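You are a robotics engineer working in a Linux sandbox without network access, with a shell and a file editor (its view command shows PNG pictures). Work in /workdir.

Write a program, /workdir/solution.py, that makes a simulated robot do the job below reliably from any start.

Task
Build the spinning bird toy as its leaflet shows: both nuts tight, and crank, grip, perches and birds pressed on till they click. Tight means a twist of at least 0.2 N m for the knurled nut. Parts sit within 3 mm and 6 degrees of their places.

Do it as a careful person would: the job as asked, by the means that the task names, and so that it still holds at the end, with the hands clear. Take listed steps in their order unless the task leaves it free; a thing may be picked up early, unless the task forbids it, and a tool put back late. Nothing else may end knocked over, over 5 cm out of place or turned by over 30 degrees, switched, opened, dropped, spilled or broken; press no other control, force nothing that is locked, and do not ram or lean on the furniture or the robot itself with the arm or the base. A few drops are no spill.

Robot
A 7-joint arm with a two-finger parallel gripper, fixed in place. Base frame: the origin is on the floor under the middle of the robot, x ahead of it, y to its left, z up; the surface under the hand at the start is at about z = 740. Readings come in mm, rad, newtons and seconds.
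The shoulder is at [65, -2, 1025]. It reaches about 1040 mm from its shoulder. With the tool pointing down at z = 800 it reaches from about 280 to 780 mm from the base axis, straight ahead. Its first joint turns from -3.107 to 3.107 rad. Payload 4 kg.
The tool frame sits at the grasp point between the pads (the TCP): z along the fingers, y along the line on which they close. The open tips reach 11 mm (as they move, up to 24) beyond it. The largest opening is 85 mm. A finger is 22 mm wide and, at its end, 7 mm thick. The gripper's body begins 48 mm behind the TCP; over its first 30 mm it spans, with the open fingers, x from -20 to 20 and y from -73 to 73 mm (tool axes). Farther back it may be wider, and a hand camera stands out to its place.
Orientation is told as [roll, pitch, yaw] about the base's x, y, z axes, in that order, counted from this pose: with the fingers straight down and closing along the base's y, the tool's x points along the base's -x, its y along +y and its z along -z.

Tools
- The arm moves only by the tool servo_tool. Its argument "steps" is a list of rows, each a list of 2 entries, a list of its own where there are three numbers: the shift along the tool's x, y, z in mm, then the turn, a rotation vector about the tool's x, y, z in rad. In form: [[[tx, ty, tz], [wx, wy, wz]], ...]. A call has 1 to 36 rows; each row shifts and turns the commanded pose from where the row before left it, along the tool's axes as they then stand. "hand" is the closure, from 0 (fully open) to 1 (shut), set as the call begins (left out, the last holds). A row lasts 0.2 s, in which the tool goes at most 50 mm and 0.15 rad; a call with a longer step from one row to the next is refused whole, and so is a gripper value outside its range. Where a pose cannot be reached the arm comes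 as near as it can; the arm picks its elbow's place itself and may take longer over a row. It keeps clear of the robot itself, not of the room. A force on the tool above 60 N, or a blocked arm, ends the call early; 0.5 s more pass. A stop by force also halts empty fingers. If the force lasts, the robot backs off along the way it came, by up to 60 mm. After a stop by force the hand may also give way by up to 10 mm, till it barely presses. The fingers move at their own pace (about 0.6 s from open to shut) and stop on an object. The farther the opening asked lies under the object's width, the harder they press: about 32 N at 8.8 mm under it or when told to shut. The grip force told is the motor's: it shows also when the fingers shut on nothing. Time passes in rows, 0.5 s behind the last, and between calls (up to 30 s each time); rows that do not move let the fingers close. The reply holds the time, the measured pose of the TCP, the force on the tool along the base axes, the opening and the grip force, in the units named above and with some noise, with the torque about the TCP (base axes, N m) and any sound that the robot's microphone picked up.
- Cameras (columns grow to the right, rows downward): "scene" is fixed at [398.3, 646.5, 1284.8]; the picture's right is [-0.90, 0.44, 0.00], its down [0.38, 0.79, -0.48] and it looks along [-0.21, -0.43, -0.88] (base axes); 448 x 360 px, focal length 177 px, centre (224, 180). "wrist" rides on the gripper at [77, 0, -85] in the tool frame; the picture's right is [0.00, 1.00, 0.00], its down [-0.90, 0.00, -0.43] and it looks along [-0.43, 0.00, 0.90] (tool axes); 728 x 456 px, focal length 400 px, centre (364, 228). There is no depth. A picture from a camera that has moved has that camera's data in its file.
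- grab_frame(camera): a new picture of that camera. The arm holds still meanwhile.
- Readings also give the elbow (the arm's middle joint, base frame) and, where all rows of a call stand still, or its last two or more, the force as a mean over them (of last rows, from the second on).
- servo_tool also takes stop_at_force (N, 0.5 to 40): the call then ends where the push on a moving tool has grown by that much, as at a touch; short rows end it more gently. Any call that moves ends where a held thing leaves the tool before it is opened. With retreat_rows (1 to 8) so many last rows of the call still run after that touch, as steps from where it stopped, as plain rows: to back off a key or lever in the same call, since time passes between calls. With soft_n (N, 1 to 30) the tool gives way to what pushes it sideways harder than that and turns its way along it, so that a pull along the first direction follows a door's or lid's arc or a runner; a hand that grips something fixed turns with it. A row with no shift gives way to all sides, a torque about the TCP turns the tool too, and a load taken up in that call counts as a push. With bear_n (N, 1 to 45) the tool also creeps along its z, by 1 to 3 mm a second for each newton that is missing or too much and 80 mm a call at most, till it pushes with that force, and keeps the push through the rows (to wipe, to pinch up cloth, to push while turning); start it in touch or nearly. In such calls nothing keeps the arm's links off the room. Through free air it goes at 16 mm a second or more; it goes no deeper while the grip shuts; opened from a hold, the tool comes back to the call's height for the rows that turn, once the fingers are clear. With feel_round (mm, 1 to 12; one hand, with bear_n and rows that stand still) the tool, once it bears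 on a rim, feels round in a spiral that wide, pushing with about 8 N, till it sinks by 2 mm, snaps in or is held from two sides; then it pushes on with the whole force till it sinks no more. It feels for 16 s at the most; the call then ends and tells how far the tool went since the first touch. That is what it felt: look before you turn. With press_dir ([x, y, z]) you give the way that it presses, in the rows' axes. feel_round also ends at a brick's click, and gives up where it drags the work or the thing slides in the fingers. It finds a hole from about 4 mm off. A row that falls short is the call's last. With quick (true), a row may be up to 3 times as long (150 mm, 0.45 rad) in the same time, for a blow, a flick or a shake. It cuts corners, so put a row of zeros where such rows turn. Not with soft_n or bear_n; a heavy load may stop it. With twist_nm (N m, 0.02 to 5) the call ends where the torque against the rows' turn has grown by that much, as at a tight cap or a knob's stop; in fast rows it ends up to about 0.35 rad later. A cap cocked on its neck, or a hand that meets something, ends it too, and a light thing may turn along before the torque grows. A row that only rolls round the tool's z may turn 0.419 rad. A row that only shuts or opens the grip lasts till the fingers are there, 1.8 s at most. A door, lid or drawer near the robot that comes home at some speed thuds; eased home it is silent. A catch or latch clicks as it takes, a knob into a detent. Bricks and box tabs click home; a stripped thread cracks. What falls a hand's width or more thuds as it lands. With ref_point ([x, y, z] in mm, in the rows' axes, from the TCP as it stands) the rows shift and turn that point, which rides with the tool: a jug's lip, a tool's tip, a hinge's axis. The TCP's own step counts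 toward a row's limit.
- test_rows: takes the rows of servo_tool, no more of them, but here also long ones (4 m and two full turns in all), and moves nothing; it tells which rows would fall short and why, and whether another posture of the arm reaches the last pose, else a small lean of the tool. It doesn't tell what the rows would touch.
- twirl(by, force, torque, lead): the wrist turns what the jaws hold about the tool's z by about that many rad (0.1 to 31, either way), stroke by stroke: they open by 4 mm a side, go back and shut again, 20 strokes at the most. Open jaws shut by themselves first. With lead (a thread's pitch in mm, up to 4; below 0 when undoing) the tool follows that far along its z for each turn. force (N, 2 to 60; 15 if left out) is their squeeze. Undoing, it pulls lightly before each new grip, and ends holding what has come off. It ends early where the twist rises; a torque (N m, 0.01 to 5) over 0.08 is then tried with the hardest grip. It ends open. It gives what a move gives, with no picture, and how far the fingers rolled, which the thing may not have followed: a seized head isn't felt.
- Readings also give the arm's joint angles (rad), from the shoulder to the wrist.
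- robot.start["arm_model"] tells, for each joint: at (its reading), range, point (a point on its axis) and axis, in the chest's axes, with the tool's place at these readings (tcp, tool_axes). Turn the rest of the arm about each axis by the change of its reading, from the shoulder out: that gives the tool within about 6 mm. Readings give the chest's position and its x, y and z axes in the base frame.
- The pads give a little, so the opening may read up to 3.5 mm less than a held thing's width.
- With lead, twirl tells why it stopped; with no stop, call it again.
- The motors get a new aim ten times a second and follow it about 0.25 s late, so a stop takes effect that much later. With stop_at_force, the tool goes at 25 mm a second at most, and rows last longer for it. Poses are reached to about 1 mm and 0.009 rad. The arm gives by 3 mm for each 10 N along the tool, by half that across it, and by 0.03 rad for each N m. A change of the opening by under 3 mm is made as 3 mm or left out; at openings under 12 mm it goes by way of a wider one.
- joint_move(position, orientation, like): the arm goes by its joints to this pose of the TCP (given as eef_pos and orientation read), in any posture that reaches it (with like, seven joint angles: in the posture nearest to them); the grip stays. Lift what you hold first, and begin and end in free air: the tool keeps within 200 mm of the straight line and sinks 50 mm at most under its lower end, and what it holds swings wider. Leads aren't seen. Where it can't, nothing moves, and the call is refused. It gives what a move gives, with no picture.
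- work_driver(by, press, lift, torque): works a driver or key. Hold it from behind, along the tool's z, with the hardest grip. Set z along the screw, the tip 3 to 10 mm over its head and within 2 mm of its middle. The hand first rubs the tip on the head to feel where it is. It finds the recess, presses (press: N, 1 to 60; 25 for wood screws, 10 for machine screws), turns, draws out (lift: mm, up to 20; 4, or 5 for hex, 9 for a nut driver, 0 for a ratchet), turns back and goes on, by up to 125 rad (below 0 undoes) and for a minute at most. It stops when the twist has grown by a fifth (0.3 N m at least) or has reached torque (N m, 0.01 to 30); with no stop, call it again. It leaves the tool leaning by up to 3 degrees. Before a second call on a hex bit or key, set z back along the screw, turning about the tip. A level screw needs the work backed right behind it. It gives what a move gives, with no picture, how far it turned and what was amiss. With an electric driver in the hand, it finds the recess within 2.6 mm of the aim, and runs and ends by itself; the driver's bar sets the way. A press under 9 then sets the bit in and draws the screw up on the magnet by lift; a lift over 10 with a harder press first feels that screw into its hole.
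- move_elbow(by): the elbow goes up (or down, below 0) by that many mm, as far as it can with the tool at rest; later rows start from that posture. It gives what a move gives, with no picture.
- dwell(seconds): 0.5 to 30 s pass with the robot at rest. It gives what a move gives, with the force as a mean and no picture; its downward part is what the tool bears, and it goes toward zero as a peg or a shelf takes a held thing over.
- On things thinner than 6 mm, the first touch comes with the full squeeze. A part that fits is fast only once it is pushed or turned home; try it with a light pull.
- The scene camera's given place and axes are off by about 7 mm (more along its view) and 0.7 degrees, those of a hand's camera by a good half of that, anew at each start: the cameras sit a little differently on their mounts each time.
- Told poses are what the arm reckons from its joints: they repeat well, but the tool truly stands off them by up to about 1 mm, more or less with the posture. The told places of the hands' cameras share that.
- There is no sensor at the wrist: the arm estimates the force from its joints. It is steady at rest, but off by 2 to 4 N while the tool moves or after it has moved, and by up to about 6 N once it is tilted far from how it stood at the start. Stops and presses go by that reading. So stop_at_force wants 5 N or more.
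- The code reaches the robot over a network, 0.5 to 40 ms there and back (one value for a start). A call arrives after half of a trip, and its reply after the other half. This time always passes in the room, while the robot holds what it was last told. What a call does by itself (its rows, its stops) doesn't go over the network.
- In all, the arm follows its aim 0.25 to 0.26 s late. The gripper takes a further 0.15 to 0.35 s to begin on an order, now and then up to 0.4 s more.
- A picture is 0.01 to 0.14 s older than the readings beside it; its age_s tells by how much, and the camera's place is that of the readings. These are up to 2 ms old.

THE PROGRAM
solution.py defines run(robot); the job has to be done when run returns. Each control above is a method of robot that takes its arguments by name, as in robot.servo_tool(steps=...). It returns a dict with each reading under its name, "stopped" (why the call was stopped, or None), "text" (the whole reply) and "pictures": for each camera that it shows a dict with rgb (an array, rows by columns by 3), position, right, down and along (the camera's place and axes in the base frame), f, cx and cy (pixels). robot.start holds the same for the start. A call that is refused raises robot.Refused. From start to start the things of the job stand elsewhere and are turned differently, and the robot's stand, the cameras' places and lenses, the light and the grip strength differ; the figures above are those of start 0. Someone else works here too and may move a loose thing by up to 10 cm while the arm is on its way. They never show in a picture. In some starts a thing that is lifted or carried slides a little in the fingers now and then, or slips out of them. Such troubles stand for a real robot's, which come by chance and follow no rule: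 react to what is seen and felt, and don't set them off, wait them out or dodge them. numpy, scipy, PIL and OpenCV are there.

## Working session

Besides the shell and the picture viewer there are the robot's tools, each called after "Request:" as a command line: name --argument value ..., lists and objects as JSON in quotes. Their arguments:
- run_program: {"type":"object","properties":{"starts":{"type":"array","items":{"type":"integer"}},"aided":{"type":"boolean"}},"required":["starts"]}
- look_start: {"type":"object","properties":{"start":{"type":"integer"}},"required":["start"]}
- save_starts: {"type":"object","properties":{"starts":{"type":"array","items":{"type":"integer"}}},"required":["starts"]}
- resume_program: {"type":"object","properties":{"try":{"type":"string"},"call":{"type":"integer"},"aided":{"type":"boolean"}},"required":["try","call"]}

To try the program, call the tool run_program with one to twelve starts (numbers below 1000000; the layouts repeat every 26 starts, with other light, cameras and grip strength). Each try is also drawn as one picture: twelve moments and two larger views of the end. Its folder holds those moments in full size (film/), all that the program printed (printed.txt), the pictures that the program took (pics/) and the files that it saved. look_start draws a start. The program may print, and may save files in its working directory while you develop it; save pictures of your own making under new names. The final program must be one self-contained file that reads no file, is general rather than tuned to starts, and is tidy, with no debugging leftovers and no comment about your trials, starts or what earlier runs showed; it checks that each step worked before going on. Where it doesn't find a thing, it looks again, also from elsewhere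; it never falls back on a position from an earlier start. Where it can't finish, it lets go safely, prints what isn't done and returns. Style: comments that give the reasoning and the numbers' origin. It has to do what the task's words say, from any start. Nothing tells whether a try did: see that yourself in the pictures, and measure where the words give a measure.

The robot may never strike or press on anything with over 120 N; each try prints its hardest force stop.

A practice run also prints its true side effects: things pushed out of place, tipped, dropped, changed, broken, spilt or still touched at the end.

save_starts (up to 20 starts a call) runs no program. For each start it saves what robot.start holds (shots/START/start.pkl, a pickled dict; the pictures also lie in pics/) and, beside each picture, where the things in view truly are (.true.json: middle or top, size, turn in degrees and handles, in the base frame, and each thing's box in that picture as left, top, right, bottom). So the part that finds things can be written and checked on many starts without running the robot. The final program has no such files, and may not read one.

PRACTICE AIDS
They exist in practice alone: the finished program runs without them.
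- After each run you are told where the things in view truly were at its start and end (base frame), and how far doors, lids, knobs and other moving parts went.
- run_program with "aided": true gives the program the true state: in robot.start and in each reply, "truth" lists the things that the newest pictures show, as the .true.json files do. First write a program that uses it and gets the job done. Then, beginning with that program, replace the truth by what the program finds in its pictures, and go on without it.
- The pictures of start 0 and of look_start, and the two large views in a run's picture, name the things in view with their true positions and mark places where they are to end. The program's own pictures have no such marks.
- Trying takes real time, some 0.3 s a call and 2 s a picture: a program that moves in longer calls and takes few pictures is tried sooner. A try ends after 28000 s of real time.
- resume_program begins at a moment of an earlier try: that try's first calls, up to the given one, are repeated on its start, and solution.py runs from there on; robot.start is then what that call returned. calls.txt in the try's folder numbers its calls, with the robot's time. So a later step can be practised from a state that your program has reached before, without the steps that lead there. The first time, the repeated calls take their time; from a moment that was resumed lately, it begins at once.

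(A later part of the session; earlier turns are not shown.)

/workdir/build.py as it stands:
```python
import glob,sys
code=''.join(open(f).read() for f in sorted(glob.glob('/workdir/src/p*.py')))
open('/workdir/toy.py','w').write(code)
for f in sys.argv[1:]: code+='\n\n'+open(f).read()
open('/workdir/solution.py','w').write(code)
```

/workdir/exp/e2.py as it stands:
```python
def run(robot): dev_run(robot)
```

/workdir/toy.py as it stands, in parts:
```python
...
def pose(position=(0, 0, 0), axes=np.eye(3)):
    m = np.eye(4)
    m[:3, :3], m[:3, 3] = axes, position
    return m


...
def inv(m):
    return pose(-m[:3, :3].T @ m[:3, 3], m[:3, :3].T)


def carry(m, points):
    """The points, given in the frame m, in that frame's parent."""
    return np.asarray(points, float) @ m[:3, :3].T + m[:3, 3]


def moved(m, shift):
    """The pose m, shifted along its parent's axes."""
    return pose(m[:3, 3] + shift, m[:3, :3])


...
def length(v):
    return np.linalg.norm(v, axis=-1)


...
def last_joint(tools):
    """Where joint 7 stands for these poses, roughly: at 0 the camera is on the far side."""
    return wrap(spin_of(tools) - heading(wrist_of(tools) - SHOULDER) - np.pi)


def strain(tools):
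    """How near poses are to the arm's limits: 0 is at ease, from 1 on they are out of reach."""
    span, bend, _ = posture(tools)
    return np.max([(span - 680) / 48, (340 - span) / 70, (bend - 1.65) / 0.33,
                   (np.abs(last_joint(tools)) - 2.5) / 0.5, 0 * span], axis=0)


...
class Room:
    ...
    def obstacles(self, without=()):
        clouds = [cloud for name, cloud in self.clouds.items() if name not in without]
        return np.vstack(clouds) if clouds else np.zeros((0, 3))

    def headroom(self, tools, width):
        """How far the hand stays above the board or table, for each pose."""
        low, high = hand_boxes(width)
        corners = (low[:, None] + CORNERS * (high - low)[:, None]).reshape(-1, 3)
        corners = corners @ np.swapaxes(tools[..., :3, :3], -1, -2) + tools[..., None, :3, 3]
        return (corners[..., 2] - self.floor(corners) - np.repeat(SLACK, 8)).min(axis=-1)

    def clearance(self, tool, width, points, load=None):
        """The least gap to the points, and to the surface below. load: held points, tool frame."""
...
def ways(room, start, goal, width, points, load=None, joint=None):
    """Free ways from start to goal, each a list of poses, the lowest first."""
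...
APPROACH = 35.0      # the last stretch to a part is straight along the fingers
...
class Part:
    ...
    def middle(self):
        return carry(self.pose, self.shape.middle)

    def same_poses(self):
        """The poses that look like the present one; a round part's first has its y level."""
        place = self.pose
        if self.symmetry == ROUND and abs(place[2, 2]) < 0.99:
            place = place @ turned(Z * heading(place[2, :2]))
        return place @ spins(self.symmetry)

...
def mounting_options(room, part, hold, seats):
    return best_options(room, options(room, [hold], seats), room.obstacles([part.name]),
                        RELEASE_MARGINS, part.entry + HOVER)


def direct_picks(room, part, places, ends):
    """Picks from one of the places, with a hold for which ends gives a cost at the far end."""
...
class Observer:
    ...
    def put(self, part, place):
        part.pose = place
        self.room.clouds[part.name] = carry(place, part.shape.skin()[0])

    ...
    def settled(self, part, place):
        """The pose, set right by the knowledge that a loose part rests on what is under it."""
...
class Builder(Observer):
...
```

```bash
cd /workdir && cut -c1-210 runs/016_start116/log.txt | grep -vE "candidate|press pos" | head -230
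```

```text
64 calibrate base q0.73 at [ 571 -222  776] d [ 1.   2.3 -1.4] [-0.3  1.3 -1. ] tilt 1.3 pics [13, 14, 15, 16, 17, 18, 19, 20] 
64 survey missing [] board [ 469.52 -276.47] -89.5 leaflet [ 75.95 277.65 -10.  ] strain -0.73
CHECKPOINT green gear 84.7 cpu 27
91 measure green gear q0.77 at [353  62 768] d [ 0.1  0.4 -0.6] [-0.   0.3 -0.1] tilt 0.3 pics [21, 22] 
91 plan green gear 5 [(0.8, 36.7, [0.0, 0.0, -1.0])]
99 pregrasp green gear q0.91 at [352  62 768] d [-0.4  0.2 -0.2] [ -0.   -0.  112.6] tilt 0.0 pics [23] 
102 closed green gear 17.6 [0.69 0.  ] [ 1.6 -1.9  0.7]
102 hold green gear q0.86 at [352  62 768] d [-0.7  0.   0. ] [ 0.2 -0.1 -0. ] tilt 0.1 pics [24] tight 0.86 loose 0.87
104 hold green gear q0.87 at [352  61 794] d [-0.1 -0.   0.1] [0.1 0.1 0.1] tilt 0.1 pics [25] tight 0.87 loose 0.87
108 hold green gear q0.75 at [ 514 -273  813] d [-0.  -0.   0.1] [-0.1  0.3 -0. ] tilt 1.1 pics [26] tight 0.75 loose 0.76
108 parent base q0.82 at [ 571 -221  776] d [-0.1  0.4 -0. ] [ 0.2 -0.1  0. ] tilt 1.2 pics [26] 
112 down pos [-0.1 -0.3 -0.8] F [ 0.6 -1.3  1.7] w 17.6  []
119 inspect green gear q0.66 at [ 512 -273  790] d [-0.3 -0.3 -0.5] [-0.  -0.   0.1] tilt 1.3 pics [27, 28] 
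CHECKPOINT red gear 119.8 cpu 33
125 measure red gear q0.89 at [356 -66 767] d [ 0.3 -0.1 -1.1] [-0.   0.1  0.1] tilt 0.1 pics [29, 30] 
125 plan red gear 5 [(0.8, 36.7, [0.0, 0.0, -1.0])]
132 pregrasp red gear q0.89 at [356 -66 768] d [-0.1  0.6 -0. ] [-0.1  0.  30. ] tilt 0.1 pics [31] 
136 closed red gear 18.1 [0.32 0.  ] [-0.3 -1.   0.8]
136 hold red gear q0.87 at [356 -66 768] d [-0.6  0.   0.2] [ 0.3 -0.9 -0.1] tilt 0.9 pics [32] tight 0.87 loose 0.89
137 hold red gear q0.89 at [357 -66 795] d [-0.  -0.   0.1] [ 0.1 -0.  -0. ] tilt 1.0 pics [33] tight 0.89 loose 0.90
141 hold red gear q0.66 at [ 557 -236  814] d [-0.   0.   0.1] [0.1 0.  0. ] tilt 1.2 pics [34] tight 0.66 loose 0.68
141 parent base q0.88 at [ 571 -222  776] d [-0.1  0.1  0. ] [0.  0.  0.1] tilt 1.3 pics [34] 
144 down pos [ 0.  -0.3 -0.5] F [-1.1 -0.8  3.3] w 18.1  []
154 inspect red gear q0.66 at [ 556 -236  789] d [ 0.4 -0.4 -0.3] [ 0.   0.  -0.3] tilt 1.3 pics [35, 36] 
CHECKPOINT yellow gear 154.6 cpu 39
160 measure yellow gear q0.76 at [556 136 768] d [ 0.3  0.2 -0.3] [-0.1  0.1 -0.2] tilt 0.2 pics [37, 38] 
160 plan yellow gear 5 [(0.6, 36.7, [0.0, 0.0, -1.0])]
166 pregrasp yellow gear q0.83 at [556 137 768] d [-0.2  0.4 -0.2] [ -0.1   0.1 120.1] tilt 0.1 pics [39] 
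169 closed yellow gear 18.1 [0.08 0.  ] [ 0.2 -0.7  0.1]
169 hold yellow gear q0.84 at [556 137 768] d [-0.1 -0.   0.4] [ 0.3 -1.1 -0. ] tilt 1.0 pics [40] tight 0.84 loose 0.84
171 hold yellow gear q0.87 at [556 137 794] d [ 0.  -0.   0.1] [ 0.1 -0.1  0.1] tilt 1.1 pics [41] tight 0.87 loose 0.86
175 hold yellow gear q0.58 at [ 593 -204  812] d [ 0.2  0.1 -0.1] [ 0.1  0.6 -0.3] tilt 0.6 pics [42] tight 0.58 loose 0.58
175 parent base q0.82 at [ 571 -222  776] d [0.3 0.2 0.1] [ 0.1 -0.   0.4] tilt 1.3 pics [42] 
178 down pos [-0.3 -0.3 -0.4] F [ 0.4 -0.2  2.7] w 18.1  []
186 inspect yellow gear q0.66 at [ 592 -204  788] d [-0.1 -0.4 -0.2] [ 0.1  0.1 -0.1] tilt 1.4 pics [43, 44] 
CHECKPOINT blue gear 186.5 cpu 45
191 measure blue gear q0.81 at [517 -21 768] d [ 0.3  0.4 -0.6] [-0.3  0.  -0. ] tilt 0.3 pics [45, 46] 
191 plan blue gear 5 [(0.5, 36.7, [0.0, 0.0, -1.0])]
196 pregrasp blue gear q0.84 at [517 -21 768] d [-0.4  0.1 -0.1] [ -0.    0.  -90.2] tilt 0.0 pics [47] 
200 closed blue gear 17.6 [0.46 0.  ] [-0.4 -1.4  0.8]
200 hold blue gear q0.84 at [517 -21 768] d [0.4 0.  0.4] [ 0.1 -0.5  0.1] tilt 0.7 pics [48] tight 0.84 loose 0.83
201 hold blue gear q0.87 at [517 -21 794] d [ 0. -0. -0.] [ 0.  -0.1  0. ] tilt 0.7 pics [49] tight 0.87 loose 0.88
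204 hold blue gear q0.58 at [ 630 -171  811] d [-0.1  0.  -0. ] [ 0.  -0.2  0.1] tilt 1.4 pics [50] tight 0.58 loose 0.59
204 parent base q0.79 at [ 571 -221  776] d [ 0.2  0.5 -0. ] [0.  0.  0.2] tilt 1.3 pics [50] 
208 down pos [ 0.1 -0.6 14.2] F [ 0.7 -1.4  0.4] w 17.6 stopped in row 3: the force on the tool changed by as much a []
210 wriggle pos [ 0.5  0.4 16. ] F [-0.1 -1.1  0.5] w 17.6 stopped in row 3: the force on the tool changed by as much a []
213 wriggle pos [ 0.5 -0.2 -0.5] F [ 2.4 -3.   1.9] w 17.6  []
220 inspect blue gear q0.52 at [ 628 -171  787] d [-0.6 -0.4 -0.2] [-0. -0. -3.] tilt 1.3 pics [51, 52] 
CHECKPOINT bridge 221.4 cpu 51
232 measure bridge q0.81 at [ 383 -276  761] d [ 0.2  0.2 -0.5] [ 0.2 -3.6 -0.3] tilt 0.3 pics [53, 54, 55] 
232 plan bridge 10 [(1.4, 52, [0.0, 0.0, -1.0])]
239 pregrasp bridge q0.81 at [ 383 -276  761] d [-0.2 -0.3 -0.1] [-0.2 -0.1  0. ] tilt 0.2 pics [56] 
242 closed bridge 34.0 [1.02 0.01] [ 1.  -1.3  0.6]
242 hold bridge q0.75 at [ 382 -275  761] d [-0.6  0.1  0.2] [0.2 0.1 0.2] tilt 0.4 pics [57] tight 0.75 loose 0.75
244 hold bridge q0.74 at [ 383 -275  787] d [-0.  -0.1  0.1] [ 0.2 -0.1  0. ] tilt 0.4 pics [58] tight 0.74 loose 0.74
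250 hold bridge q0.80 at [ 572 -220  815] d [-0.   0.1  0. ] [-0.2  0.1 -0. ] tilt 1.3 pics [59] tight 0.80 loose 0.80
250 parent base q0.89 at [ 571 -222  776] d [-0.  0.  0.] [ 0. -0.  0.] tilt 1.3 pics [59] 
254 down pos [ 0.2  1.  -0.1] F [-0.7 -0.2  1.5] w 34.0  []
261 inspect bridge q0.70 at [ 571 -221  787] d [-0.1  0.8 -0.4] [ 0.1 -0.1  0.2] tilt 1.2 pics [60, 61] 
CHECKPOINT first nut 262.1 cpu 54
268 measure first nut q0.74 at [610  35 757] d [-3.5  1.9 -2.6] [ 3.8 18.1 15. ] tilt 0.5 pics [62, 63] 
268 plan first nut 2 [(1.0, 43.6, [-0.0, -0.0, -1.0])]
271 pregrasp first nut q0.65 at [610  35 757] d [-0.2  0.2 -0. ] [   0.1   -0.1 -135. ] tilt 0.1 pics [64] 
275 closed first nut 25.2 [0.28 0.  ] [ 0.6 -0.4  0.4]
275 hold first nut q0.82 at [610  35 757] d [0.  0.1 0.2] [0.1 0.2 0. ] tilt 0.2 pics [65] tight 0.82 loose 0.83
277 hold first nut q0.84 at [610  34 783] d [-0.  -0.   0.1] [ 0.1  0.3 -0. ] tilt 0.5 pics [66] tight 0.84 loose 0.86
283 hold first nut q0.91 at [ 477 -305  820] d [-0.1 -0.   0.1] [ 0.1 -0.4  0. ] tilt 1.5 pics [67] tight 0.91 loose 0.92
283 parent base q0.75 at [ 570 -222  776] d [-0.6 -0.2  0. ] [0.  0.  0.1] tilt 1.3 pics [67] 
287 down pos [-0.5  0.5  7. ] F [0.3 0.6 0.7] w 24.4 stopped in row 3: the force on the tool changed by as much a []
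349 twirl pos [-0.7  0.4  4.1] F [-0.6 -0.2  1.3] w 37.2  ['fingers rolled: 15.708', 'strokes: 6']
422 twirl pos [-0.6  0.2  0.5] F [1.2 0.2 0.4] w 35.9  ['fingers rolled: 15.533', 'strokes: 6']
471 twirl pos [-0.6 -0.5 -1.5] F [ 0.9  0.2 -0.2] w 36.8 the twist at the wrist rose to the torque asked for ['fingers rolled: 6.493', 'strokes: 5']
478 inspect first nut q0.70 at [ 476 -305  801] d [-0.8 -0.1  0.1] [-0.  -0.  -2.9] tilt 1.3 pics [68, 69] 
CHECKPOINT second nut 478.9 cpu 60
485 measure second nut q0.70 at [618  98 757] d [-5.2  1.4  0.7] [ 2.4 23.1  3.8] tilt 1.7 pics [70, 71] 
485 plan second nut 2 [(1.0, 43.6, [-0.0, -0.0, -1.0])]
488 pregrasp second nut q0.70 at [618  98 757] d [ 0.2  0.1 -0.1] [  -0.    -0.1 -165. ] tilt 0.0 pics [72] 
492 closed second nut 24.8 [0.76 0.  ] [0.5 1.1 0.3]
492 hold second nut q0.82 at [618  98 757] d [0.5 0.1 0.3] [-0.1 -0.1 -0. ] tilt 0.2 pics [73] tight 0.82 loose 0.82
493 hold second nut q0.77 at [618  98 782] d [-0.1  0.   0.1] [-0.  -0.2 -0. ] tilt 0.4 pics [74] tight 0.77 loose 0.78
497 hold second nut q0.89 at [ 666 -139  816] d [-0. -0. -0.] [ 0. -0. -0.] tilt 1.3 pics [75] tight 0.89 loose 0.89
497 parent base q0.78 at [ 571 -221  776] d [-0.5  0.5  0. ] [ 0.  0. -0.] tilt 1.3 pics [75] 
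501 down pos [ 0.1 -0.6  7.1] F [ 1.8  0.6 -0.6] w 24.4 stopped in row 3: the force on the tool changed by as much a []
571 twirl pos [ 0.3 -0.5  7.2] F [ 0.6  0.5 -0.3] w 37.2  ['fingers rolled: 15.202', 'strokes: 7']
643 twirl pos [ 0.7 -0.5  6.3] F [0.6 0.2 0.7] w 35.9  ['fingers rolled: 15.533', 'strokes: 6']
695 twirl pos [ 1.  -1.3  5.9] F [ 0.4  0.5 -1.3] w 35.9 the twist at the wrist rose to the torque asked for ['fingers rolled: 7.208', 'strokes: 5']
702 inspect second nut q0.85 at [ 666 -139  796] d [ 0.9 -1.   0.2] [ 0.1  0.1 -0.9] tilt 1.4 pics [76, 77] 
CHECKPOINT crank 703.2 cpu 64
710 measure crank q0.83 at [ 314 -202  758] d [ 0.1  0.4 -0.6] [-0.4  0.7 -0.1] tilt 90.5 pics [78, 79] 
710 plan crank 26 [(2.6, 62, [-0.49, 0.11, -0.86])]
737 pregrasp crank q0.74 at [ 314 -202  758] d [-0.   0.  -0.3] [-0.2  0.2 -0.1] tilt 90.1 pics [80] 
741 closed crank 44.1 [0.71 0.01] [ 1.  -0.6  1.6]
741 hold crank q0.64 at [ 313 -203  758] d [-0.3  0.1  0.3] [-0.2  1.1  0.2] tilt 89.1 pics [81] tight 0.64 loose 0.68
742 hold crank q0.59 at [ 313 -203  784] d [-0.2 -0.1  0.1] [-0.2  0.2  0.4] tilt 88.8 pics [82] tight 0.59 loose 0.61
747 hold crank q0.68 at [ 510 -259  831] d [-0.2  0.1 -0.1] [-0.2 -0.1  0.2] tilt 1.6 pics [83] tight 0.68 loose 0.74
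747 parent green gear q0.69 at [ 513 -272  790] d [ 0.2  0.1 -0. ] [-0.  -0.  -0.5] tilt 1.3 pics [83] 
750 down pos [0.4 0.  0.1] F [-1.2  1.9  4.7] w 44.1  []
763 inspect crank q0.69 at [ 511 -260  814] d [ 0.  -0.6 -0.1] [0.1 0.  0.2] tilt 1.3 pics [84, 85] 
CHECKPOINT grip 763.6 cpu 89
768 measure grip q0.85 at [ 292 -281  748] d [  8.1 -17.2   1.9] [-21.   42.9 148.7] tilt 92.7 pics [86, 87] 
768 plan grip 11 []
781 pregrasp grip q0.68 at [ 292 -280  748] d [-0.2  0.4 -0.1] [ 0.4 -1.1 -0.1] tilt 90.0 pics [88] 
785 closed grip 24.4 [2.74 0.01] [-0.6 -1.1  7.2]
785 hold grip q0.75 at [ 292 -282  748] d [0.3 0.  2.4] [  0.  -13.   -0.2] tilt 90.5 pics [89] tight 0.56 loose 0.75 SLID
787 hold grip q0.80 at [ 292 -279  771] d [ 0.3  0.3 -0.2] [-0.   0.5 -0.1] tilt 90.1 pics [90] tight 0.80 loose 0.86
793 hold grip q0.89 at [546  64 779] d [ 0.2  0.2 -0.2] [-0.   0.4 -0.1] tilt 89.9 pics [91] tight 0.89 loose 0.95
801 measure grip q0.82 at [546  64 758] d [ 0.  -0.5 -0.5] [-3.7 -1.8  1.9] tilt 87.7 pics [92, 93] 
801 plan grip 11 [(1.8, 34, [0.33, 0.62, -0.71])]
810 pregrasp grip q0.87 at [546  64 758] d [0.  0.2 0.1] [ 1.5  3.  -0.1] tilt 89.9 pics [94] 
814 closed grip 15.5 [0.45 0.01] [0.1 0.6 0.5]
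814 hold grip q0.84 at [546  65 758] d [ 0.4 -0.   0.2] [-0.  -0.3  0. ] tilt 89.9 pics [95] tight 0.84 loose 0.89
815 hold grip q0.89 at [546  64 784] d [ 0.  -0.2  0.1] [ 0.  -0.6  0. ] tilt 89.3 pics [96] tight 0.89 loose 0.89
820 hold grip q0.56 at [ 508 -245  848] d [-0.1  0.1 -0. ] [ 0.  -0.6 -0. ] tilt 1.8 pics [97] tight 0.56 loose 0.57
820 parent crank q0.76 at [ 511 -260  814] d [-0.1 -0.1  0. ] [ 0.  -0.   0.1] tilt 1.3 pics [97] 
823 down pos [0.2 0.2 0.9] F [1.  0.6 2.5] w 15.5  []
836 inspect grip q0.86 at [ 509 -245  833] d [ 0.5 -0.4  0.9] [-0.   0.  -2.1] tilt 1.3 pics [98, 99] 
CHECKPOINT blue perch 836.9 cpu 106
841 measure blue perch q0.85 at [ 458 -372  758] d [-0.7 -0.   0.1] [-7.3  5.3 -0.1] tilt 89.3 pics [100, 101] 
841 plan blue perch 13 [(3.4, 23, [0.6, -0.37, -0.71])]
841 TROUBLE there is no way to the blue perch None
863 measure blue perch q0.84 at [ 458 -372  757] d [-0.3  0.1 -0.5] [-4.5  3.5  0. ] tilt 89.4 pics [102, 103] 
863 plan blue perch 13 [(4.8, 23, [0.6, -0.37, -0.71])]
863 TROUBLE there is no way to the blue perch None
890 measure blue perch q0.89 at [ 458 -372  757] d [ 0.3  0.1 -0.5] [-0.   0.4  0.1] tilt 89.7 pics [104, 105] 
890 plan blue perch 13 [(9.3, 23, [0.6, -0.37, -0.71])]
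890 TROUBLE there is no way to the blue perch None
917 measure base q0.87 at [ 571 -222  777] d [ 0.4 -0.2  0.7] [  4.4   0.  179.5] tilt 1.6 pics [106, 107, 108] 
947 measure blue perch q0.67 at [ 458 -372  757] d [-0.8  0.3 -0.5] [ 3.4 -1.2  0.6] tilt 89.3 pics [118, 119] 
947 plan blue perch 13 [(13.1, 27, [0.6, -0.37, -0.71])]
963 pregrasp blue perch q0.56 at [ 458 -372  758] d [0.2 0.2 0.1] [-1.6  1.  -0.2] tilt 90.0 pics [120] 
966 closed blue perch 14.5 [0.33 0.  ] [-0.3  1.5  1.2]
966 hold blue perch q0.49 at [ 458 -371  758] d [ 0.1  0.1 -0. ] [ 0. -0.  0.] tilt 90.0 pics [121] tight 0.49 loose 0.50
967 hold blue perch q0.51 at [ 458 -371  783] d [0.1 0.  0. ] [-0.1  0.2 -0.1] tilt 89.8 pics [122] tight 0.51 loose 0.49
976 hold blue perch q0.85 at [ 515 -273  838] d [-4.6  0.  -2.7] [  0.  -12.3   0. ] tilt 13.3 pics [123] tight 0.68 loose 0.85 SLID
976 parent blue gear q0.00 at [ 514 -273  791] d [-0.  0.  0.] [ 0. -0.  0.] tilt 1.6 pics [123] 
989 measure base q0.91 at [ 572 -221  777] d [0.4 0.4 0.2] [-0.6 -0.5  0.1] tilt 1.1 pics [124, 125, 126] 
999 hold blue perch q0.93 at [ 516 -273  836] d [-4.5 -0.2 -0.2] [-0.  -5.6 -0.1] tilt 5.9 pics [127] tight 0.46 loose 0.93 SLID
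999 parent blue gear q0.00 at [ 514 -272  791] d [0. 0. 0.] [0. 0. 0.] tilt 1.1 pics [127] 
1001 hold blue perch q0.98 at [ 514 -271  835] d [-1.5 -0.1 -2. ] [ 0.  -5.9 -0. ] tilt 7.2 pics [128] tight 0.68 loose 0.98 SLID
1001 parent blue gear q0.00 at [ 514 -272  791] d [0. 0. 0.] [0. 0. 0.] tilt 1.1 pics [128] 
1003 hold blue perch q0.85 at [ 513 -272  835] d [-0. -0.  0.] [ 0.  0. -0.] tilt 1.4 pics [129] tight 0.85 loose 0.85
1003 parent blue gear q0.00 at [ 514 -272  791] d [0. 0. 0.] [0. 0. 0.] tilt 1.1 pics [129] 
1005 down pos [-0.4  0.2 14.3] F [-0.4 -1.1  1.8] w 14.5 stopped in row 3: the force on the tool changed by as much a []
1008 wriggle pos [ 0.   0.5 12.4] F [-1.   0.6  2.3] w 14.5 stopped in row 3: the force on the tool changed by as much a []
1012 wriggle pos [ 1.1 -0.3 12.6] F [1.4 3.7 2.5] w 14.5 stopped in row 3: the force on the tool changed by as much a []
1015 wriggle pos [-0.1 -0.3 12.5] F [-0.6  1.8  3. ] w 14.5 stopped in row 3: the force on the tool changed by as much a []
1019 wriggle pos [ 0.5  0.4 12.6] F [0.5 2.1 1.5] w 14.5 stopped in row 4: the force on the tool changed by as much a []
1022 wriggle pos [ 0.1  0.2 12.6] F [-0.3 -0.3  2.8] w 14.5 stopped in row 4: the force on the tool changed by as much a []
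1026 wriggle pos [-0.1  0.2 12.5] F [-0.4  1.2  1.5] w 14.5 stopped in row 4: the force on the tool changed by as much a []
1028 hold blue perch q0.59 at [ 514 -271  837] d [-0.  0. -0.] [-0.  0.  0.] tilt 1.4 pics [130] tight 0.59 loose 0.61
1028 parent blue gear q0.00 at [ 514 -272  791] d [0. 0. 0.] [0. 0. 0.] tilt 1.1 pics [130] 
1042 measure base q0.90 at [ 572 -221  777] d [0.  0.1 0.1] [-0. -0. -0.] tilt 1.0 pics [131, 132, 133] 
1052 hold blue perch q0.95 at [ 514 -273  837] d [-2.1 -0.1 -4.1] [ -0.  -12.5  -0.1] tilt 13.6 pics [134] tight 0.54 loose 0.95 SLID
1052 parent blue gear q0.00 at [ 514 -272  791] d [0. 0. 0.] [0. 0. 0.] tilt 1.0 pics [134] 
1057 hold blue perch q0.13 at [ 516 -272  843] d [-0.   0.1 -0. ] [-0.  0.  0.] tilt 0.8 pics [135] tight 0.13 loose 0.35
1057 parent blue gear q0.00 at [ 514 -272  791] d [0. 0. 0.] [0. 0. 0.] tilt 1.0 pics [135] 
1061 down pos [ 1.7 -0.8 20.3] F [ 0.6 -2.6 -3.3] w 14.5 stopped in row 3: the force on the tool changed by as much a []
1067 wriggle pos [ 0.1  0.2 15.6] F [ 1.7 -4.7 -1.8] w 14.5 stopped in row 4: the force on the tool changed by as much a []
1069 wriggle pos [ 1.6  0.8 15.6] F [ 1.5 -3.  -2. ] w 14.5 stopped in row 4: the force on the tool changed by as much a []
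1071 wriggle pos [-0.2  0.1 15.6] F [-0.9 -3.6 -1.8] w 14.5 stopped in row 4: the force on the tool changed by as much a []
1073 wriggle pos [ 0.3  1.8 16. ] F [-0.2 -1.  -0.1] w 14.5 stopped in row 4: the force on the tool changed by as much a []
1075 wriggle pos [-0.2 -1.  15.6] F [-0.2 -1.6  0.1] w 14.5 stopped in row 4: the force on the tool changed by as much a []
1079 wriggle pos [ 0.4  0.5 14.5] F [ 0.1 -1.  -1.2] w 14.5 stopped in row 3: the force on the tool changed by as much a []
1081 hold blue perch q0.14 at [ 515 -271  837] d [-0.1  0.1 -0. ] [-0.  0. -0.] tilt 1.3 pics [136] tight 0.14 loose 0.39
1081 parent blue gear q0.00 at [ 514 -272  791] d [0. 0. 0.] [0. 0. 0.] tilt 1.0 pics [136] 
1099 measure base q0.84 at [ 568 -220  777] d [-4.1  1.3 -0.4] [ 0.4  0.5 -1.4] tilt 1.5 pics [137, 138, 139] 
1105 hold blue perch q0.13 at [ 516 -267  849] d [-0.  0. -0.] [-0.  0. -0.] tilt 1.0 pics [140] tight 0.13 loose 0.34
1105 parent blue gear q0.00 at [ 509 -269  791] d [0. 0. 0.] [0. 0. 0.] tilt 1.5 pics [140] 
1109 down pos [ 5.8  0.8 29.3] F [-1.3 -0.6  1.6] w 14.5 stopped in row 3: the force on the tool changed by as much a []
1112 wriggle pos [ 0.1 -0.6 26.4] F [-1.5 -1.1  0.4] w 14.5 stopped in row 3: the force on the tool changed by as much a []
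1117 wriggle pos [ 1.1 -0.1 26.4] F [-0.6 -1.3  0. ] w 14.5 stopped in row 3: the force on the tool changed by as much a []
1119 wriggle pos [ 0.2  0.2 27.2] F [-1.6  0.  -0.2] w 14.5 stopped in row 3: the force on the tool changed by as much a []
1124 wriggle pos [ 1.3 -0.3 26.1] F [ 0.5  0.  -1.2] w 14.5 stopped in row 3: the force on the tool changed by as much a []
1127 wriggle pos [ 0.4  0.1 26.6] F [-0.3 -0.5 -1. ] w 14.5 stopped in row 3: the force on the tool changed by as much a []
1130 wriggle pos [ 0.7 -0.4 26.2] F [-0.5 -0.1 -2.2] w 14.5 stopped in row 3: the force on the tool changed by as much a []
1131 TROUBLE the blue perch will not go onto its pin None
1132 hold blue perch q0.14 at [ 511 -269  862] d [0. 0. 0.] [ 0.   0.1 -0. ] tilt 1.4 pics [141] tight 0.14 loose 0.32
1137 hold blue perch q0.14 at [547  63 777] d [-0.1  0.  -0.1] [ 0.  0. -0.] tilt 89.8 pics [142] tight 0.14 loose 0.17
1148 measure blue perch q0.89 at [563  61 757] d [16.8 -3.6 -7.7] [9.1 2.9 1. ] tilt 90.4 pics [143, 144] 
1148 plan blue perch 13 [(2.4, 33, [-0.48, -0.14, -0.87])]
1162 pregrasp blue perch q0.83 at [563  61 757] d [ 0.1 -0.3  0. ] [-9.2 -2.5 -0.2] tilt 90.1 pics [145] 
1165 closed blue perch 14.5 [0.52 0.01] [ 1.4 -0.1  0.2]
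1165 hold blue perch q0.78 at [564  60 758] d [-0.1  0.2 -0.2] [-0.1  0.1 -0.2] tilt 89.9 pics [146] tight 0.78 loose 0.80
1167 hold blue perch q0.82 at [563  60 783] d [ 0.   0.  -0.1] [-0.  -0.4 -0.1] tilt 90.3 pics [147] tight 0.82 loose 0.83
1173 hold blue perch q0.66 at [ 510 -269  840] d [-0.1 -0.  -0.1] [-0.  -0.4 -0. ] tilt 1.2 pics [148] tight 0.66 loose 0.67
1173 parent blue gear q0.00 at [ 509 -269  791] d [0. 0. 0.] [0. 0. 0.] tilt 1.5 pics [148] 
1181 measure base q0.83 at [ 568 -219  776] d [ 0.2  0.8 -0.5] [  3.9   0.5 179.9] tilt 1.0 pics [149, 150, 151] 
1185 hold blue perch q0.77 at [ 628 -170  832] d [0.1 0.  0.1] [ 0.1 -0.1  0.1] tilt 0.8 pics [152] tight 0.77 loose 0.77
1185 parent blue gear q0.00 at [ 627 -170  788] d [0. 0. 0.] [0. 0. 0.] tilt 1.0 pics [152] 
1188 down pos [ 0.4 -0.6  0.9] F [-1.1  0.7  2.8] w 14.5  []
1207 inspect blue perch q0.84 at [ 627 -170  816] d [-0.3 -0.4 -0.3] [ -0.3  -0.1 -21.9] tilt 1.0 pics [153, 154] 
CHECKPOINT yellow perch 1208.1 cpu 206
1223 measure yellow perch q0.76 at [ 504 -484  787] d [-1.   0.2 -0.3] [-0.  -0.1 -3.5] tilt 0.1 pics [155, 156] 
1223 plan yellow perch 13 [(0.2, 33, [-0.0, 0.0, -1.0])]
1235 pregrasp yellow perch q0.83 at [ 505 -485  787] d [ 0.1 -0.1 -0.1] [  -0.1    0.3 -120. ] tilt 0.3 pics [157] 
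1238 closed yellow perch 14.7 [0.44 0.  ] [0.7 0.5 0.8]
1238 hold yellow perch q0.69 at [ 505 -485  787] d [-0.9  0.1 -0.1] [-0.  -0.9 -0. ] tilt 0.9 pics [158] tight 0.69 loose 0.74
1240 hold yellow perch q0.73 at [ 505 -485  814] d [ 0. -0.  0.] [0.1 0.  0. ] tilt 0.9 pics [159] tight 0.73 loose 0.76
1242 hold yellow perch q0.65 at [ 592 -201  852] d [ 0.2  0.4 -0.1] [-0.3  0.2 -0. ] tilt 1.0 pics [160] tight 0.65 loose 0.65
1242 parent yellow gear q0.11 at [ 589 -201  789] d [-0. -0.  0.] [0. 0. 0.] tilt 1.0 pics [160] 
1257 measure base q0.85 at [ 567 -220  777] d [-1.  -0.5  0.2] [ 0.7  0.6 -0.2] tilt 1.6 pics [161, 162, 163] 
1260 hold yellow perch q0.64 at [ 590 -203  852] d [-0.  -0.1 -0. ] [ 0.1 -0.1 -0. ] tilt 1.6 pics [164] tight 0.64 loose 0.66
1260 parent yellow gear q0.15 at [ 589 -202  789] d [ 0.  0. -0.] [0.  0.  0.2] tilt 1.6 pics [164] 
1263 down pos [ 0.1 -0.1  0.7] F [1.1 2.  5.2] w 14.7  []
1281 inspect yellow perch q0.90 at [ 590 -201  836] d [-0.3  0.9  0.9] [-0.2 -0.1 -0.6] tilt 1.5 pics [165, 166] 
1290 top pos [-0.5 -0.2  0.6] F [1.1 1.4 6.3] w 0.0  []
1307 inspect yellow perch q0.89 at [ 590 -202  834] d [ 0.2  0.7 -0.5] [ 0.1 -0.   6.7] tilt 1.6 pics [167, 168] 
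CHECKPOINT red perch 1307.5 cpu 215
1324 measure red perch q0.89 at [ 579 -484  805] d [-0.9  0.6 -0.3] [-0.  -0.1  7.1] tilt 0.1 pics [169, 170] 
1324 plan red perch 13 [(0.7, 33, [0.19, -0.17, -0.97])]
1330 pregrasp red perch q0.72 at [ 579 -484  805] d [ 0.1 -0.1 -0. ] [ 0.1 -0.  30. ] tilt 0.1 pics [171] 
1334 closed red perch 14.7 [0.54 0.  ] [-0.1  0.8  0.1]
1334 hold red perch q0.82 at [ 580 -484  805] d [-0.   0.8  0.1] [-0.4 -0.2 -0.1] tilt 0.5 pics [172] tight 0.82 loose 0.81
1336 hold red perch q0.83 at [ 580 -485  831] d [0.1 0.1 0.1] [-0.   0.1 -0. ] tilt 0.5 pics [173] tight 0.83 loose 0.82
1339 hold red perch q0.64 at [ 553 -234  870] d [ 0.1  0.2 -0. ] [-0.1  0.1 -0. ] tilt 1.6 pics [174] tight 0.64 loose 0.63
1339 parent red gear q0.00 at [ 551 -233  790] d [-0. -0.  0.] [-0. -0. -0.] tilt 1.6 pics [174] 
1356 measure base q0.83 at [ 568 -219  776] d [ 0.7  0.4 -0.1] [-0.3 -0.2  0.1] tilt 1.4 pics [175, 176, 177] 
1358 hold red perch q0.63 at [ 554 -233  870] d [-0.6 -0.2 -0.2] [ 0.2 -0.4  0. ] tilt 1.7 pics [178] tight 0.63 loose 0.64
1358 parent red gear q0.00 at [ 551 -233  790] d [ 0. -0. -0.] [-0. -0. -0.] tilt 1.4 pics [178] 
1361 down pos [-0.3  0.1  0.9] F [-0.4  0.8  4.7] w 14.5  []
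1378 inspect red perch q0.85 at [ 553 -232  853] d [-0.4  0.5 -0.3] [-0.  -0.  -1.7] tilt 1.4 pics [179, 180] 
CHECKPOINT blue bird 1378.6 cpu 222
1389 measure blue bird q0.66 at [ 308 -515  759] d [ 0.6 -0.3  3.2] [-2.5 -1.2  0.2] tilt 84.4 pics [181, 182] 
1389 plan blue bird 16 []
1401 pregrasp blue bird q0.62 at [ 308 -515  759] d [ 0.1  0.3 -0.4] [-0.1  0.2 -0.1] tilt 87.1 pics [183] 
1405 closed blue bird 26.0 [0.5 0. ] [ 0.2 -0.6  0.4]
1405 hold blue bird q0.55 at [ 308 -516  758] d [-0.1  0.3  0.1] [0.  0.3 0.5] tilt 86.9 pics [184] tight 0.55 loose 0.58
1406 hold blue bird q0.48 at [ 308 -516  785] d [-0.2 -0.   0.1] [ 0.1  0.1 -0.1] tilt 87.0 pics [185] tight 0.48 loose 0.51
1417 hold blue bird q0.45 at [545  64 779] d [0.  0.  0.2] [-0.2  0.3  0.1] tilt 86.9 pics [186] tight 0.45 loose 0.47
1430 measure blue bird q0.69 at [547  64 759] d [-0.2  0.  -0.5] [0.6 0.8 0.6] tilt 86.6 pics [187, 188] 
```

```bash
cd /workdir && cat > off.py <<'EOF'
# offline planner harness: load a checkpoint into a Builder with a fake robot
import pickle,numpy as np,time
from toy import *
np.set_printoptions(precision=2,suppress=True,linewidth=200)
class Fake:
    class Refused(Exception): pass
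    start=dict(orientation=[0,0,0],eef_pos=[400,0,1000],grip_width=85,ft_force=[0,0,0],text='',time=0); start['joint angles']=[0]*7
def load(run,tag):
    c=pickle.load(open(f'runs/{run}/ck_{tag}.pkl','rb')); b=Builder(Fake())
    for n,v in c['parts'].items(): b.kit[n].pose,b.kit[n].on_pin,b.kit[n].fast=v
    b.room.board,b.room.clouds,b.leaflet=c['room']; b.arm.aim=b.arm.tool=c['arm'][0]; b.arm.joints=c['q']
    return b
def ends_of(b,part):
    seats,ends=b.seats(part),{}
    for hold in part.holds:
        for option in mounting_options(b.room,part,hold,seats)[:1] if hold.final else (): ends[hold]=option.cost-hold.cost
    return ends
EOF
cat > t20.py <<'EOF'
from off import *
b=load('016_start118','blue_bird'); p=b.kit['blue bird']
print(p.pose, p.middle(), carry(inv(b.room.board),p.middle()))
for n,c in b.room.clouds.items():
    d=length(c-p.middle()).min()
    if d<150: print(n,d)
for i,h in enumerate(p.holds):
    t=p.pose@h.tool
    s=max(strain(t),strain(t@pose(-Z*APPROACH)))
    if t[2,2]<0.05: print(i,h.width,h.final,'z',t[:3,2],'strain %.2f'%s,'head %.1f %.1f'%(b.room.headroom(t,h.width),b.room.headroom(t,h.width+8)),'J7 %.2f'%last_joint(t), 'gap %.1f'%b.room.clearance(t,h.width,b.room.obstacles([p.name]))[0])
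EOF
python3 build.py exp/dev.py exp/e2.py; python3 t20.py; grep -A30 "CHECKPOINT blue bird" runs/016_start118/log.txt | grep -v candid | cut -c1-170 | head -20
```

```text
[[ -0.11   0.35   0.93 884.27]
 [  0.95   0.32  -0.01 147.15]
 [ -0.3    0.88  -0.36 759.64]
 [  0.     0.     0.     1.  ]] [899.22 146.63 753.96] [356.37 174.84   3.96]
blue bird 5.568525918408075
yellow bird 103.1354755421491
fixtures 78.90348271005503
1 46 True z [-0.9  -0.22 -0.37] strain 10.87 head -15.4 -15.4 J7 2.86 gap 60.0
3 46 True z [-0.77 -0.27 -0.58] strain 9.82 head -6.0 -6.4 J7 2.89 gap 60.0
5 46 False z [-0.58 -0.31 -0.76] strain 8.49 head -7.9 -8.1 J7 2.92 gap 60.0
7 46 False z [-0.35 -0.32 -0.88] strain 6.83 head -8.4 -8.4 J7 2.94 gap 60.0
9 46 False z [-0.09 -0.31 -0.95] strain 5.03 head -3.6 -3.5 J7 2.96 gap 54.5
11 46 False z [ 0.17 -0.28 -0.94] strain 3.20 head -2.9 -2.8 J7 2.99 gap 47.6
13 46 False z [ 0.41 -0.24 -0.88] strain 1.52 head -4.4 -4.4 J7 3.02 gap 37.2
14 46 True z [-0.9  -0.22 -0.37] strain 10.87 head -50.5 -50.5 J7 -0.28 gap 60.0
16 46 True z [-0.77 -0.27 -0.58] strain 9.82 head -20.8 -20.8 J7 -0.25 gap 60.0
18 46 False z [-0.58 -0.31 -0.76] strain 8.49 head -7.9 -8.1 J7 -0.22 gap 60.0
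20 46 False z [-0.35 -0.32 -0.88] strain 6.83 head -8.4 -8.4 J7 -0.20 gap 60.0
22 46 False z [-0.09 -0.31 -0.95] strain 5.03 head -3.6 -3.5 J7 -0.18 gap 54.5
24 46 False z [ 0.17 -0.28 -0.94] strain 3.20 head -2.9 -2.8 J7 -0.16 gap 47.6
26 46 False z [ 0.41 -0.24 -0.88] strain 1.52 head -4.4 -4.4 J7 -0.13 gap 37.2
29 46 True z [-0.9  -0.22 -0.37] strain 10.89 head -13.2 -13.2 J7 2.86 gap 60.0
31 46 True z [-0.77 -0.27 -0.58] strain 9.81 head -3.3 -3.7 J7 2.89 gap 60.0
33 46 False z [-0.58 -0.31 -0.76] strain 8.49 head -5.4 -5.5 J7 2.92 gap 60.0
35 46 False z [-0.35 -0.32 -0.88] strain 6.85 head -6.2 -6.2 J7 2.94 gap 60.0
37 46 False z [-0.09 -0.31 -0.95] strain 5.08 head -1.8 -1.6 J7 2.96 gap 56.6
39 46 False z [ 0.17 -0.28 -0.94] strain 3.25 head -1.2 -1.1 J7 2.99 gap 49.7
41 46 False z [ 0.41 -0.24 -0.88] strain 1.54 head -2.2 -2.2 J7 3.02 gap 39.0
42 46 True z [-0.9  -0.22 -0.37] strain 10.89 head -48.3 -48.3 J7 -0.28 gap 60.0
44 46 True z [-0.77 -0.27 -0.58] strain 9.81 head -18.1 -18.1 J7 -0.25 gap 60.0
46 46 False z [-0.58 -0.31 -0.76] strain 8.49 head -5.4 -5.5 J7 -0.22 gap 60.0
48 46 False z [-0.35 -0.32 -0.88] strain 6.85 head -6.2 -6.2 J7 -0.20 gap 60.0
50 46 False z [-0.09 -0.31 -0.95] strain 5.08 head -1.8 -1.6 J7 -0.18 gap 56.6
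52 46 False z [ 0.17 -0.28 -0.94] strain 3.25 head -1.2 -1.1 J7 -0.16 gap 49.7
54 46 False z [ 0.41 -0.24 -0.88] strain 1.54 head -2.2 -2.2 J7 -0.13 gap 39.0
62 26 False z [-0.17 -0.9  -0.41] strain 7.10 head -37.7 -37.7 J7 1.34 gap -0.6
63 26 False z [-0.25 -0.75 -0.61] strain 7.02 head -7.5 -7.5 J7 1.33 gap -5.7
64 26 False z [-0.31 -0.55 -0.77] strain 6.87 head 0.2 -0.7 J7 1.34 gap 46.9
65 26 False z [-0.35 -0.32 -0.88] strain 6.61 head -0.1 -1.0 J7 1.36 gap 52.2
66 26 False z [-0.36 -0.06 -0.93] strain 6.36 head 4.7 3.9 J7 1.40 gap 53.6
67 26 False z [-0.32  0.44 -0.84] strain 5.72 head 3.2 2.3 J7 1.47 gap 52.3
68 26 False z [-0.32  0.44 -0.84] strain 5.72 head 3.2 2.3 J7 1.47 gap 52.3
69 26 False z [-0.36 -0.06 -0.93] strain 6.36 head 4.7 3.9 J7 1.40 gap 53.6
70 26 False z [-0.35 -0.32 -0.88] strain 6.61 head -0.1 -1.0 J7 1.36 gap 52.2
71 26 False z [-0.31 -0.55 -0.77] strain 6.87 head 0.2 -0.7 J7 1.34 gap 46.9
72 26 False z [-0.25 -0.75 -0.61] strain 7.02 head -7.5 -7.5 J7 1.33 gap -5.7
73 26 False z [-0.17 -0.9  -0.41] strain 7.10 head -37.7 -37.7 J7 1.34 gap -0.6
CHECKPOINT blue bird 1136.1 cpu 164
1146 measure blue bird q0.74 at [903 145 751] d [ 3.9 -2.1 -1.3] [18.4  4.8 -4.6] tilt 115.7 pics [155, 156] 
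1146 plan blue bird 16 []
1146 TROUBLE there is no room to work with the blue bird None
1163 measure blue bird q0.76 at [903 145 751] d [-0.  -0.1  0.3] [-0.1 -0.1 -0. ] tilt 115.6 pics [157, 158] 
1163 plan blue bird 16 []
1163 TROUBLE there is no room to work with the blue bird None
1180 measure blue bird q0.72 at [902 146 752] d [-0.2  0.3  0.9] [ 0.1  0.2 -0.1] tilt 115.8 pics [159, 160] 
1180 plan blue bird 16 []
1180 TROUBLE there is no room to work with the blue bird None
1198 measure base q0.74 at [596 301 778] d [-0.1 -0.3  0.2] [ 0.1 -0.  -0. ] tilt 0.1 pics [161, 162, 163] 
1230 measure blue bird q0.65 at [903 145 751] d [ 0.9 -0.8 -0.4] [-0.3 -1.5 -0.1] tilt 115.9 pics [173, 174] 
1230 plan blue bird 16 []
1230 TROUBLE there is no room to work with the blue bird None
1247 measure blue bird q0.77 at [903 145 751] d [ 0.1 -0.1 -0.1] [-0.4 -0.2  0.1] tilt 115.7 pics [175, 176] 
1247 plan blue bird 16 []
1247 TROUBLE there is no room to work with the blue bird None
1267 measure base q0.82 at [596 302 778] d [0.1 0.4 0.4] [ 0.3 -0.  -0. ] tilt 0.2 pics [177, 178, 179] 
1301 measure blue bird q0.68 at [903 146 751] d [-0.2 -0.4  0.1] [-0.8  0.1 -0.2] tilt 115.9 pics [189, 190] 
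1301 plan blue bird 16 []
```

```bash
cd /workdir && cat > t21.py <<'EOF'
from off import *
b=load('016_start116','blue_perch'); p=b.kit['blue perch']; b.put(p,b.settled(p,p.pose))
print(p.pose)
for n,c in b.room.clouds.items():
    d=length(c-p.middle()).min()
    if d<150: print(n,d)
ends=ends_of(b,p)
picks=direct_picks(b.room,p,p.same_poses(),ends)
for o in picks:
    g=o.tool@pose(-Z*APPROACH)
    print(o.cost,o.opening,o.tool[:3,2],last_joint(g),strain(g),b.room.clearance(g,o.opening,b.room.obstacles()),b.room.clearance(g,85,b.room.obstacles()))
    for w in (85,o.opening):
        print(w,[len(x) for x in ways(b.room,b.arm.aim,g,w,b.room.obstacles(),None,b.arm.joints[6])])
        print([np.round(b.room.clearance(moved(g,Z*u),w,b.room.obstacles()),1).tolist() for u in (0,15,30,45,60,80)])
EOF
python3 t21.py;  grep -A60 "CHECKPOINT yellow bird" runs/016_start116/log.txt | grep -v candid | cut -c1-170 | head -24
```

```text
[[   0.03   -0.52   -0.85  475.66]
 [   0.04   -0.85    0.52 -382.54]
 [  -1.     -0.05    0.    757.49]
 [   0.      0.      0.      1.  ]]
base 40.78187228676449
bridge 59.16164225973777
green gear 79.26455896621233
red gear 140.3653947131583
crank 112.60356381087887
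blue perch 7.458194434799405
yellow perch 114.39747150155762
grip 142.7951147282621
first nut 69.75034674491202
fixtures 49.25936171061247
3.56814248701587 23 [ 0.6  -0.37 -0.71] 0.3723804773774875 0.5362205509046386 (np.float64(18.992487521632388), np.float64(26.453322264905978)) (np.float64(-0.8767889996948668), np.float64(35.5429511534104))
85 []
[[-0.9, 35.5], [4.4, 50.5], [12.3, 65.5], [24.5, 80.5], [38.7, 95.5], [58.4, 115.5]]
23 [5]
[[19.0, 26.5], [26.9, 41.5], [29.6, 56.5], [35.1, 71.5], [45.1, 86.5], [60.0, 106.5]]
3.7400566274216205 23 [ 0.43 -0.26 -0.87] 0.29950563569070177 0.0 (np.float64(21.385529224261532), np.float64(32.06355455759592)) (np.float64(-2.3364632161388528), np.float64(43.196030920419275))
85 []
[[-2.3, 43.2], [5.7, 58.2], [16.4, 73.2], [30.8, 88.2], [45.6, 103.2], [60.0, 123.2]]
23 [5]
[[21.4, 32.1], [27.2, 47.1], [30.7, 62.1], [38.5, 77.1], [49.5, 92.1], [60.0, 112.1]]
4.507380530660592 23 [ 0.43 -0.26 -0.87] 0.29859476907546423 0.0 (np.float64(22.016972114192058), np.float64(34.06355455729522)) (np.float64(-2.180712507496665), np.float64(45.196030920118574))
85 []
[[-2.2, 45.2], [6.3, 60.2], [18.2, 75.2], [32.7, 90.2], [47.5, 105.2], [60.0, 125.2]]
23 [5]
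[[22.0, 34.1], [27.7, 49.1], [31.3, 64.1], [39.8, 79.1], [51.0, 94.1], [60.0, 114.1]]
CHECKPOINT yellow bird 1470.2 cpu 242
1486 measure yellow bird q0.81 at [ 646 -407  750] d [-0.9  0.3 -3.2] [ 0.1 -0.2 -0.4] tilt 86.0 pics [195, 196] 
1486 plan yellow bird 16 []
1486 TROUBLE there is no room to work with the yellow bird None
1506 measure yellow bird q0.75 at [ 646 -407  750] d [-0.1 -0.   0.8] [ 0.1 -0.2  0.1] tilt 86.2 pics [197, 198] 
1506 plan yellow bird 16 []
1506 TROUBLE there is no room to work with the yellow bird None
1524 measure yellow bird q0.75 at [ 646 -407  750] d [ 0.  -0.2 -0.1] [-0.  -0.4 -0.1] tilt 86.5 pics [199, 200] 
1524 plan yellow bird 16 []
1524 TROUBLE there is no room to work with the yellow bird None
1553 measure base q0.84 at [ 567 -220  777] d [-0.2 -0.2  0.2] [-0.1 -0.1 -0.1] tilt 1.3 pics [201, 202, 203] 
1602 measure yellow bird q0.71 at [ 646 -407  750] d [-0.4  0.3  1.9] [-1.3 -2.3 -0.5] tilt 86.9 pics [212, 213] 
1602 plan yellow bird 16 []
1602 TROUBLE there is no room to work with the yellow bird None
1623 measure yellow bird q0.76 at [ 646 -407  751] d [-0.2 -0.   0.9] [ 0.9  1.6 -0.3] tilt 86.1 pics [214, 215] 
1623 plan yellow bird 16 []
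1638 pregrasp yellow bird q0.60 at [ 647 -407  753] d [ 0.6 -0.1 -0.4] [ 0.2 -0.1  0.4] tilt 86.3 pics [216] 
1642 closed yellow bird 23.1 [6.52 0.01] [1.3 1.9 5.8]
1642 hold yellow bird q0.28 at [ 650 -409  758] d [ 1.4 -0.4  0.9] [ 0.9 -0.6 -1.5] tilt 87.0 pics [217] tight 0.28 loose 0.37
1643 hold yellow bird q0.47 at [ 646 -408  775] d [-1.3  0.6  2.6] [ 0.6  0.  -0.8] tilt 87.6 pics [218] tight 0.36 loose 0.47 SLID
1649 hold yellow bird q0.51 at [546  64 779] d [-0.   0.2  0.1] [ 0.3 -0.2 -0.4] tilt 87.2 pics [219] tight 0.51 loose 0.57
1664 measure yellow bird q0.67 at [546  66 759] d [-0.3  1.7 -5.2] [ 0.5  1.1 -1. ] tilt 86.7 pics [220, 221] 
1664 plan yellow bird 16 [(0.8, 64, [0.33, 0.32, -0.89])]
1671 pregrasp yellow bird q0.81 at [546  66 759] d [0.4 0.1 0. ] [ 0.   0.1 -0.1] tilt 87.1 pics [222] 
```

```bash
cd /workdir && grep -H "SLID" runs/016_*/log.txt runs/015_*/log.txt 2>/dev/null | grep -v "016_start116.*perch" | cut -c6-200; echo; grep -H " hold " runs/016_*/log.txt | awk '{for(i=1;i<=NF;i++) if($i ~ /^q0/){q=substr($i,2)+0; if(q<0.5) print}}' | grep -v "116.*perch" | cut -c10-190; grep -H -E "TROUBLE" runs/016_*/log.txt | grep -v "no room" | cut -c10-150
```

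```text
016_start104/log.txt:709 hold crank q0.69 at [520  23 757] d [-1.6 -0.   1.2] [-0.4  0.8 -0. ] tilt 89.4 pics [81] tight 0.58 loose 0.69 SLID
016_start104/log.txt:761 hold grip q0.94 at [549 393 848] d [-1.   0.1  0.1] [ 0.  -5.9 -0. ] tilt 5.7 pics [91] tight 0.83 loose 0.94 SLID
016_start116/log.txt:785 hold grip q0.75 at [ 292 -282  748] d [0.3 0.  2.4] [  0.  -13.   -0.2] tilt 90.5 pics [89] tight 0.56 loose 0.75 SLID
016_start116/log.txt:1643 hold yellow bird q0.47 at [ 646 -408  775] d [-1.3  0.6  2.6] [ 0.6  0.  -0.8] tilt 87.6 pics [218] tight 0.36 loose 0.47 SLID
016_start118/log.txt:227 hold blue gear q0.51 at [661 256 816] d [-1.7  0.2 -1.9] [  0.  -13.8  -0.5] tilt 14.0 pics [51] tight 0.36 loose 0.51 SLID
016_start118/log.txt:908 hold grip q0.69 at [541 225 755] d [-2.   0.1  1. ] [-0.   4.9 -0.1] tilt 95.0 pics [109] tight 0.60 loose 0.69 SLID
016_start118/log.txt:987 hold blue perch q0.63 at [658 258 836] d [-1.5  0.1  1.9] [-0.1 -2.8  0.1] tilt 2.7 pics [123] tight 0.48 loose 0.63 SLID
016_start128/log.txt:993 hold blue perch q0.65 at [ 565 -185  841] d [-2.6  0.2  4.2] [  0.  -10.5  -0.1] tilt 11.4 pics [141] tight 0.34 loose 0.65 SLID
016_start128/log.txt:996 hold blue perch q0.74 at [ 564 -184  840] d [-2.3 -0.   1.4] [ 0.1 -4.2 -0.1] tilt 5.1 pics [142] tight 0.53 loose 0.74 SLID
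016_start128/log.txt:998 hold blue perch q0.72 at [ 562 -185  840] d [-2.4 -0.1 -0.7] [ 0.1 -1.4  0. ] tilt 1.8 pics [143] tight 0.29 loose 0.72 SLID
016_start128/log.txt:1074 hold blue perch q0.75 at [596 -38 841] d [-7.2  0.3 -1.1] [ -0.2 -16.2  -0. ] tilt 15.7 pics [153] tight 0.30 loose 0.75 SLID
016_start128/log.txt:1080 hold blue perch q0.78 at [594 -37 834] d [ 1.9  0.  -0.8] [ 0.2 11.7 -0.1] tilt 12.0 pics [154] tight 0.68 loose 0.78 SLID
016_start128/log.txt:1194 hold blue bird q0.54 at [435 -96 758] d [-0.3  0.3  1.2] [ 0.2  1.3 -0.1] tilt 87.8 pics [177] tight 0.44 loose 0.54 SLID

start116/log.txt:1406 hold blue bird q0.48 at [ 308 -516  785] d [-0.2 -0.   0.1] [ 0.1  0.1 -0.1] tilt 87.0 pics [185] tight 0.48 loose 0.51
start116/log.txt:1417 hold blue bird q0.45 at [545  64 779] d [0.  0.  0.2] [-0.2  0.3  0.1] tilt 86.9 pics [186] tight 0.45 loose 0.47
start116/log.txt:1642 hold yellow bird q0.28 at [ 650 -409  758] d [ 1.4 -0.4  0.9] [ 0.9 -0.6 -1.5] tilt 87.0 pics [217] tight 0.28 loose 0.37
start116/log.txt:1643 hold yellow bird q0.47 at [ 646 -408  775] d [-1.3  0.6  2.6] [ 0.6  0.  -0.8] tilt 87.6 pics [218] tight 0.36 loose 0.47 SLID
start118/log.txt:193 hold yellow gear q0.24 at [619 284 815] d [-0.1  1.7 -0.1] [-1.1  0.6  1.9] tilt 1.1 pics [43] tight 0.24 loose 0.22
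start128/log.txt:1023 hold blue perch q0.04 at [ 562 -185  836] d [ 0. -0.  0.] [0. 0. 0.] tilt 0.6 pics [144] tight 0.04 loose 0.14
start128/log.txt:1036 hold blue perch q0.14 at [ 562 -185  836] d [-0.1 -0.3 -0. ] [ 0.1 -0.1  0. ] tilt 0.7 pics [148] tight 0.14 loose 0.14
start128/log.txt:1061 hold blue perch q0.19 at [ 562 -185  836] d [-0.1 -0.2 -0. ] [ 0.  -0.1  0.1] tilt 0.3 pics [149] tight 0.19 loose 0.20
start128/log.txt:1200 hold blue bird q0.44 at [510 223 778] d [ 0.8 -0.1  0.5] [ 0.1 -2.4 -0.2] tilt 87.5 pics [179] tight 0.44 loose 0.47
start116/log.txt:841 TROUBLE there is no way to the blue perch None
start116/log.txt:863 TROUBLE there is no way to the blue perch None
start116/log.txt:890 TROUBLE there is no way to the blue perch None
start116/log.txt:1131 TROUBLE the blue perch will not go onto its pin None
start128/log.txt:239 TROUBLE the arm stopped short (stopped in row 4: the held thing left the tool; the commanded pose is now the measured on
start128/log.txt:249 TROUBLE the bridge has slipped out None
```

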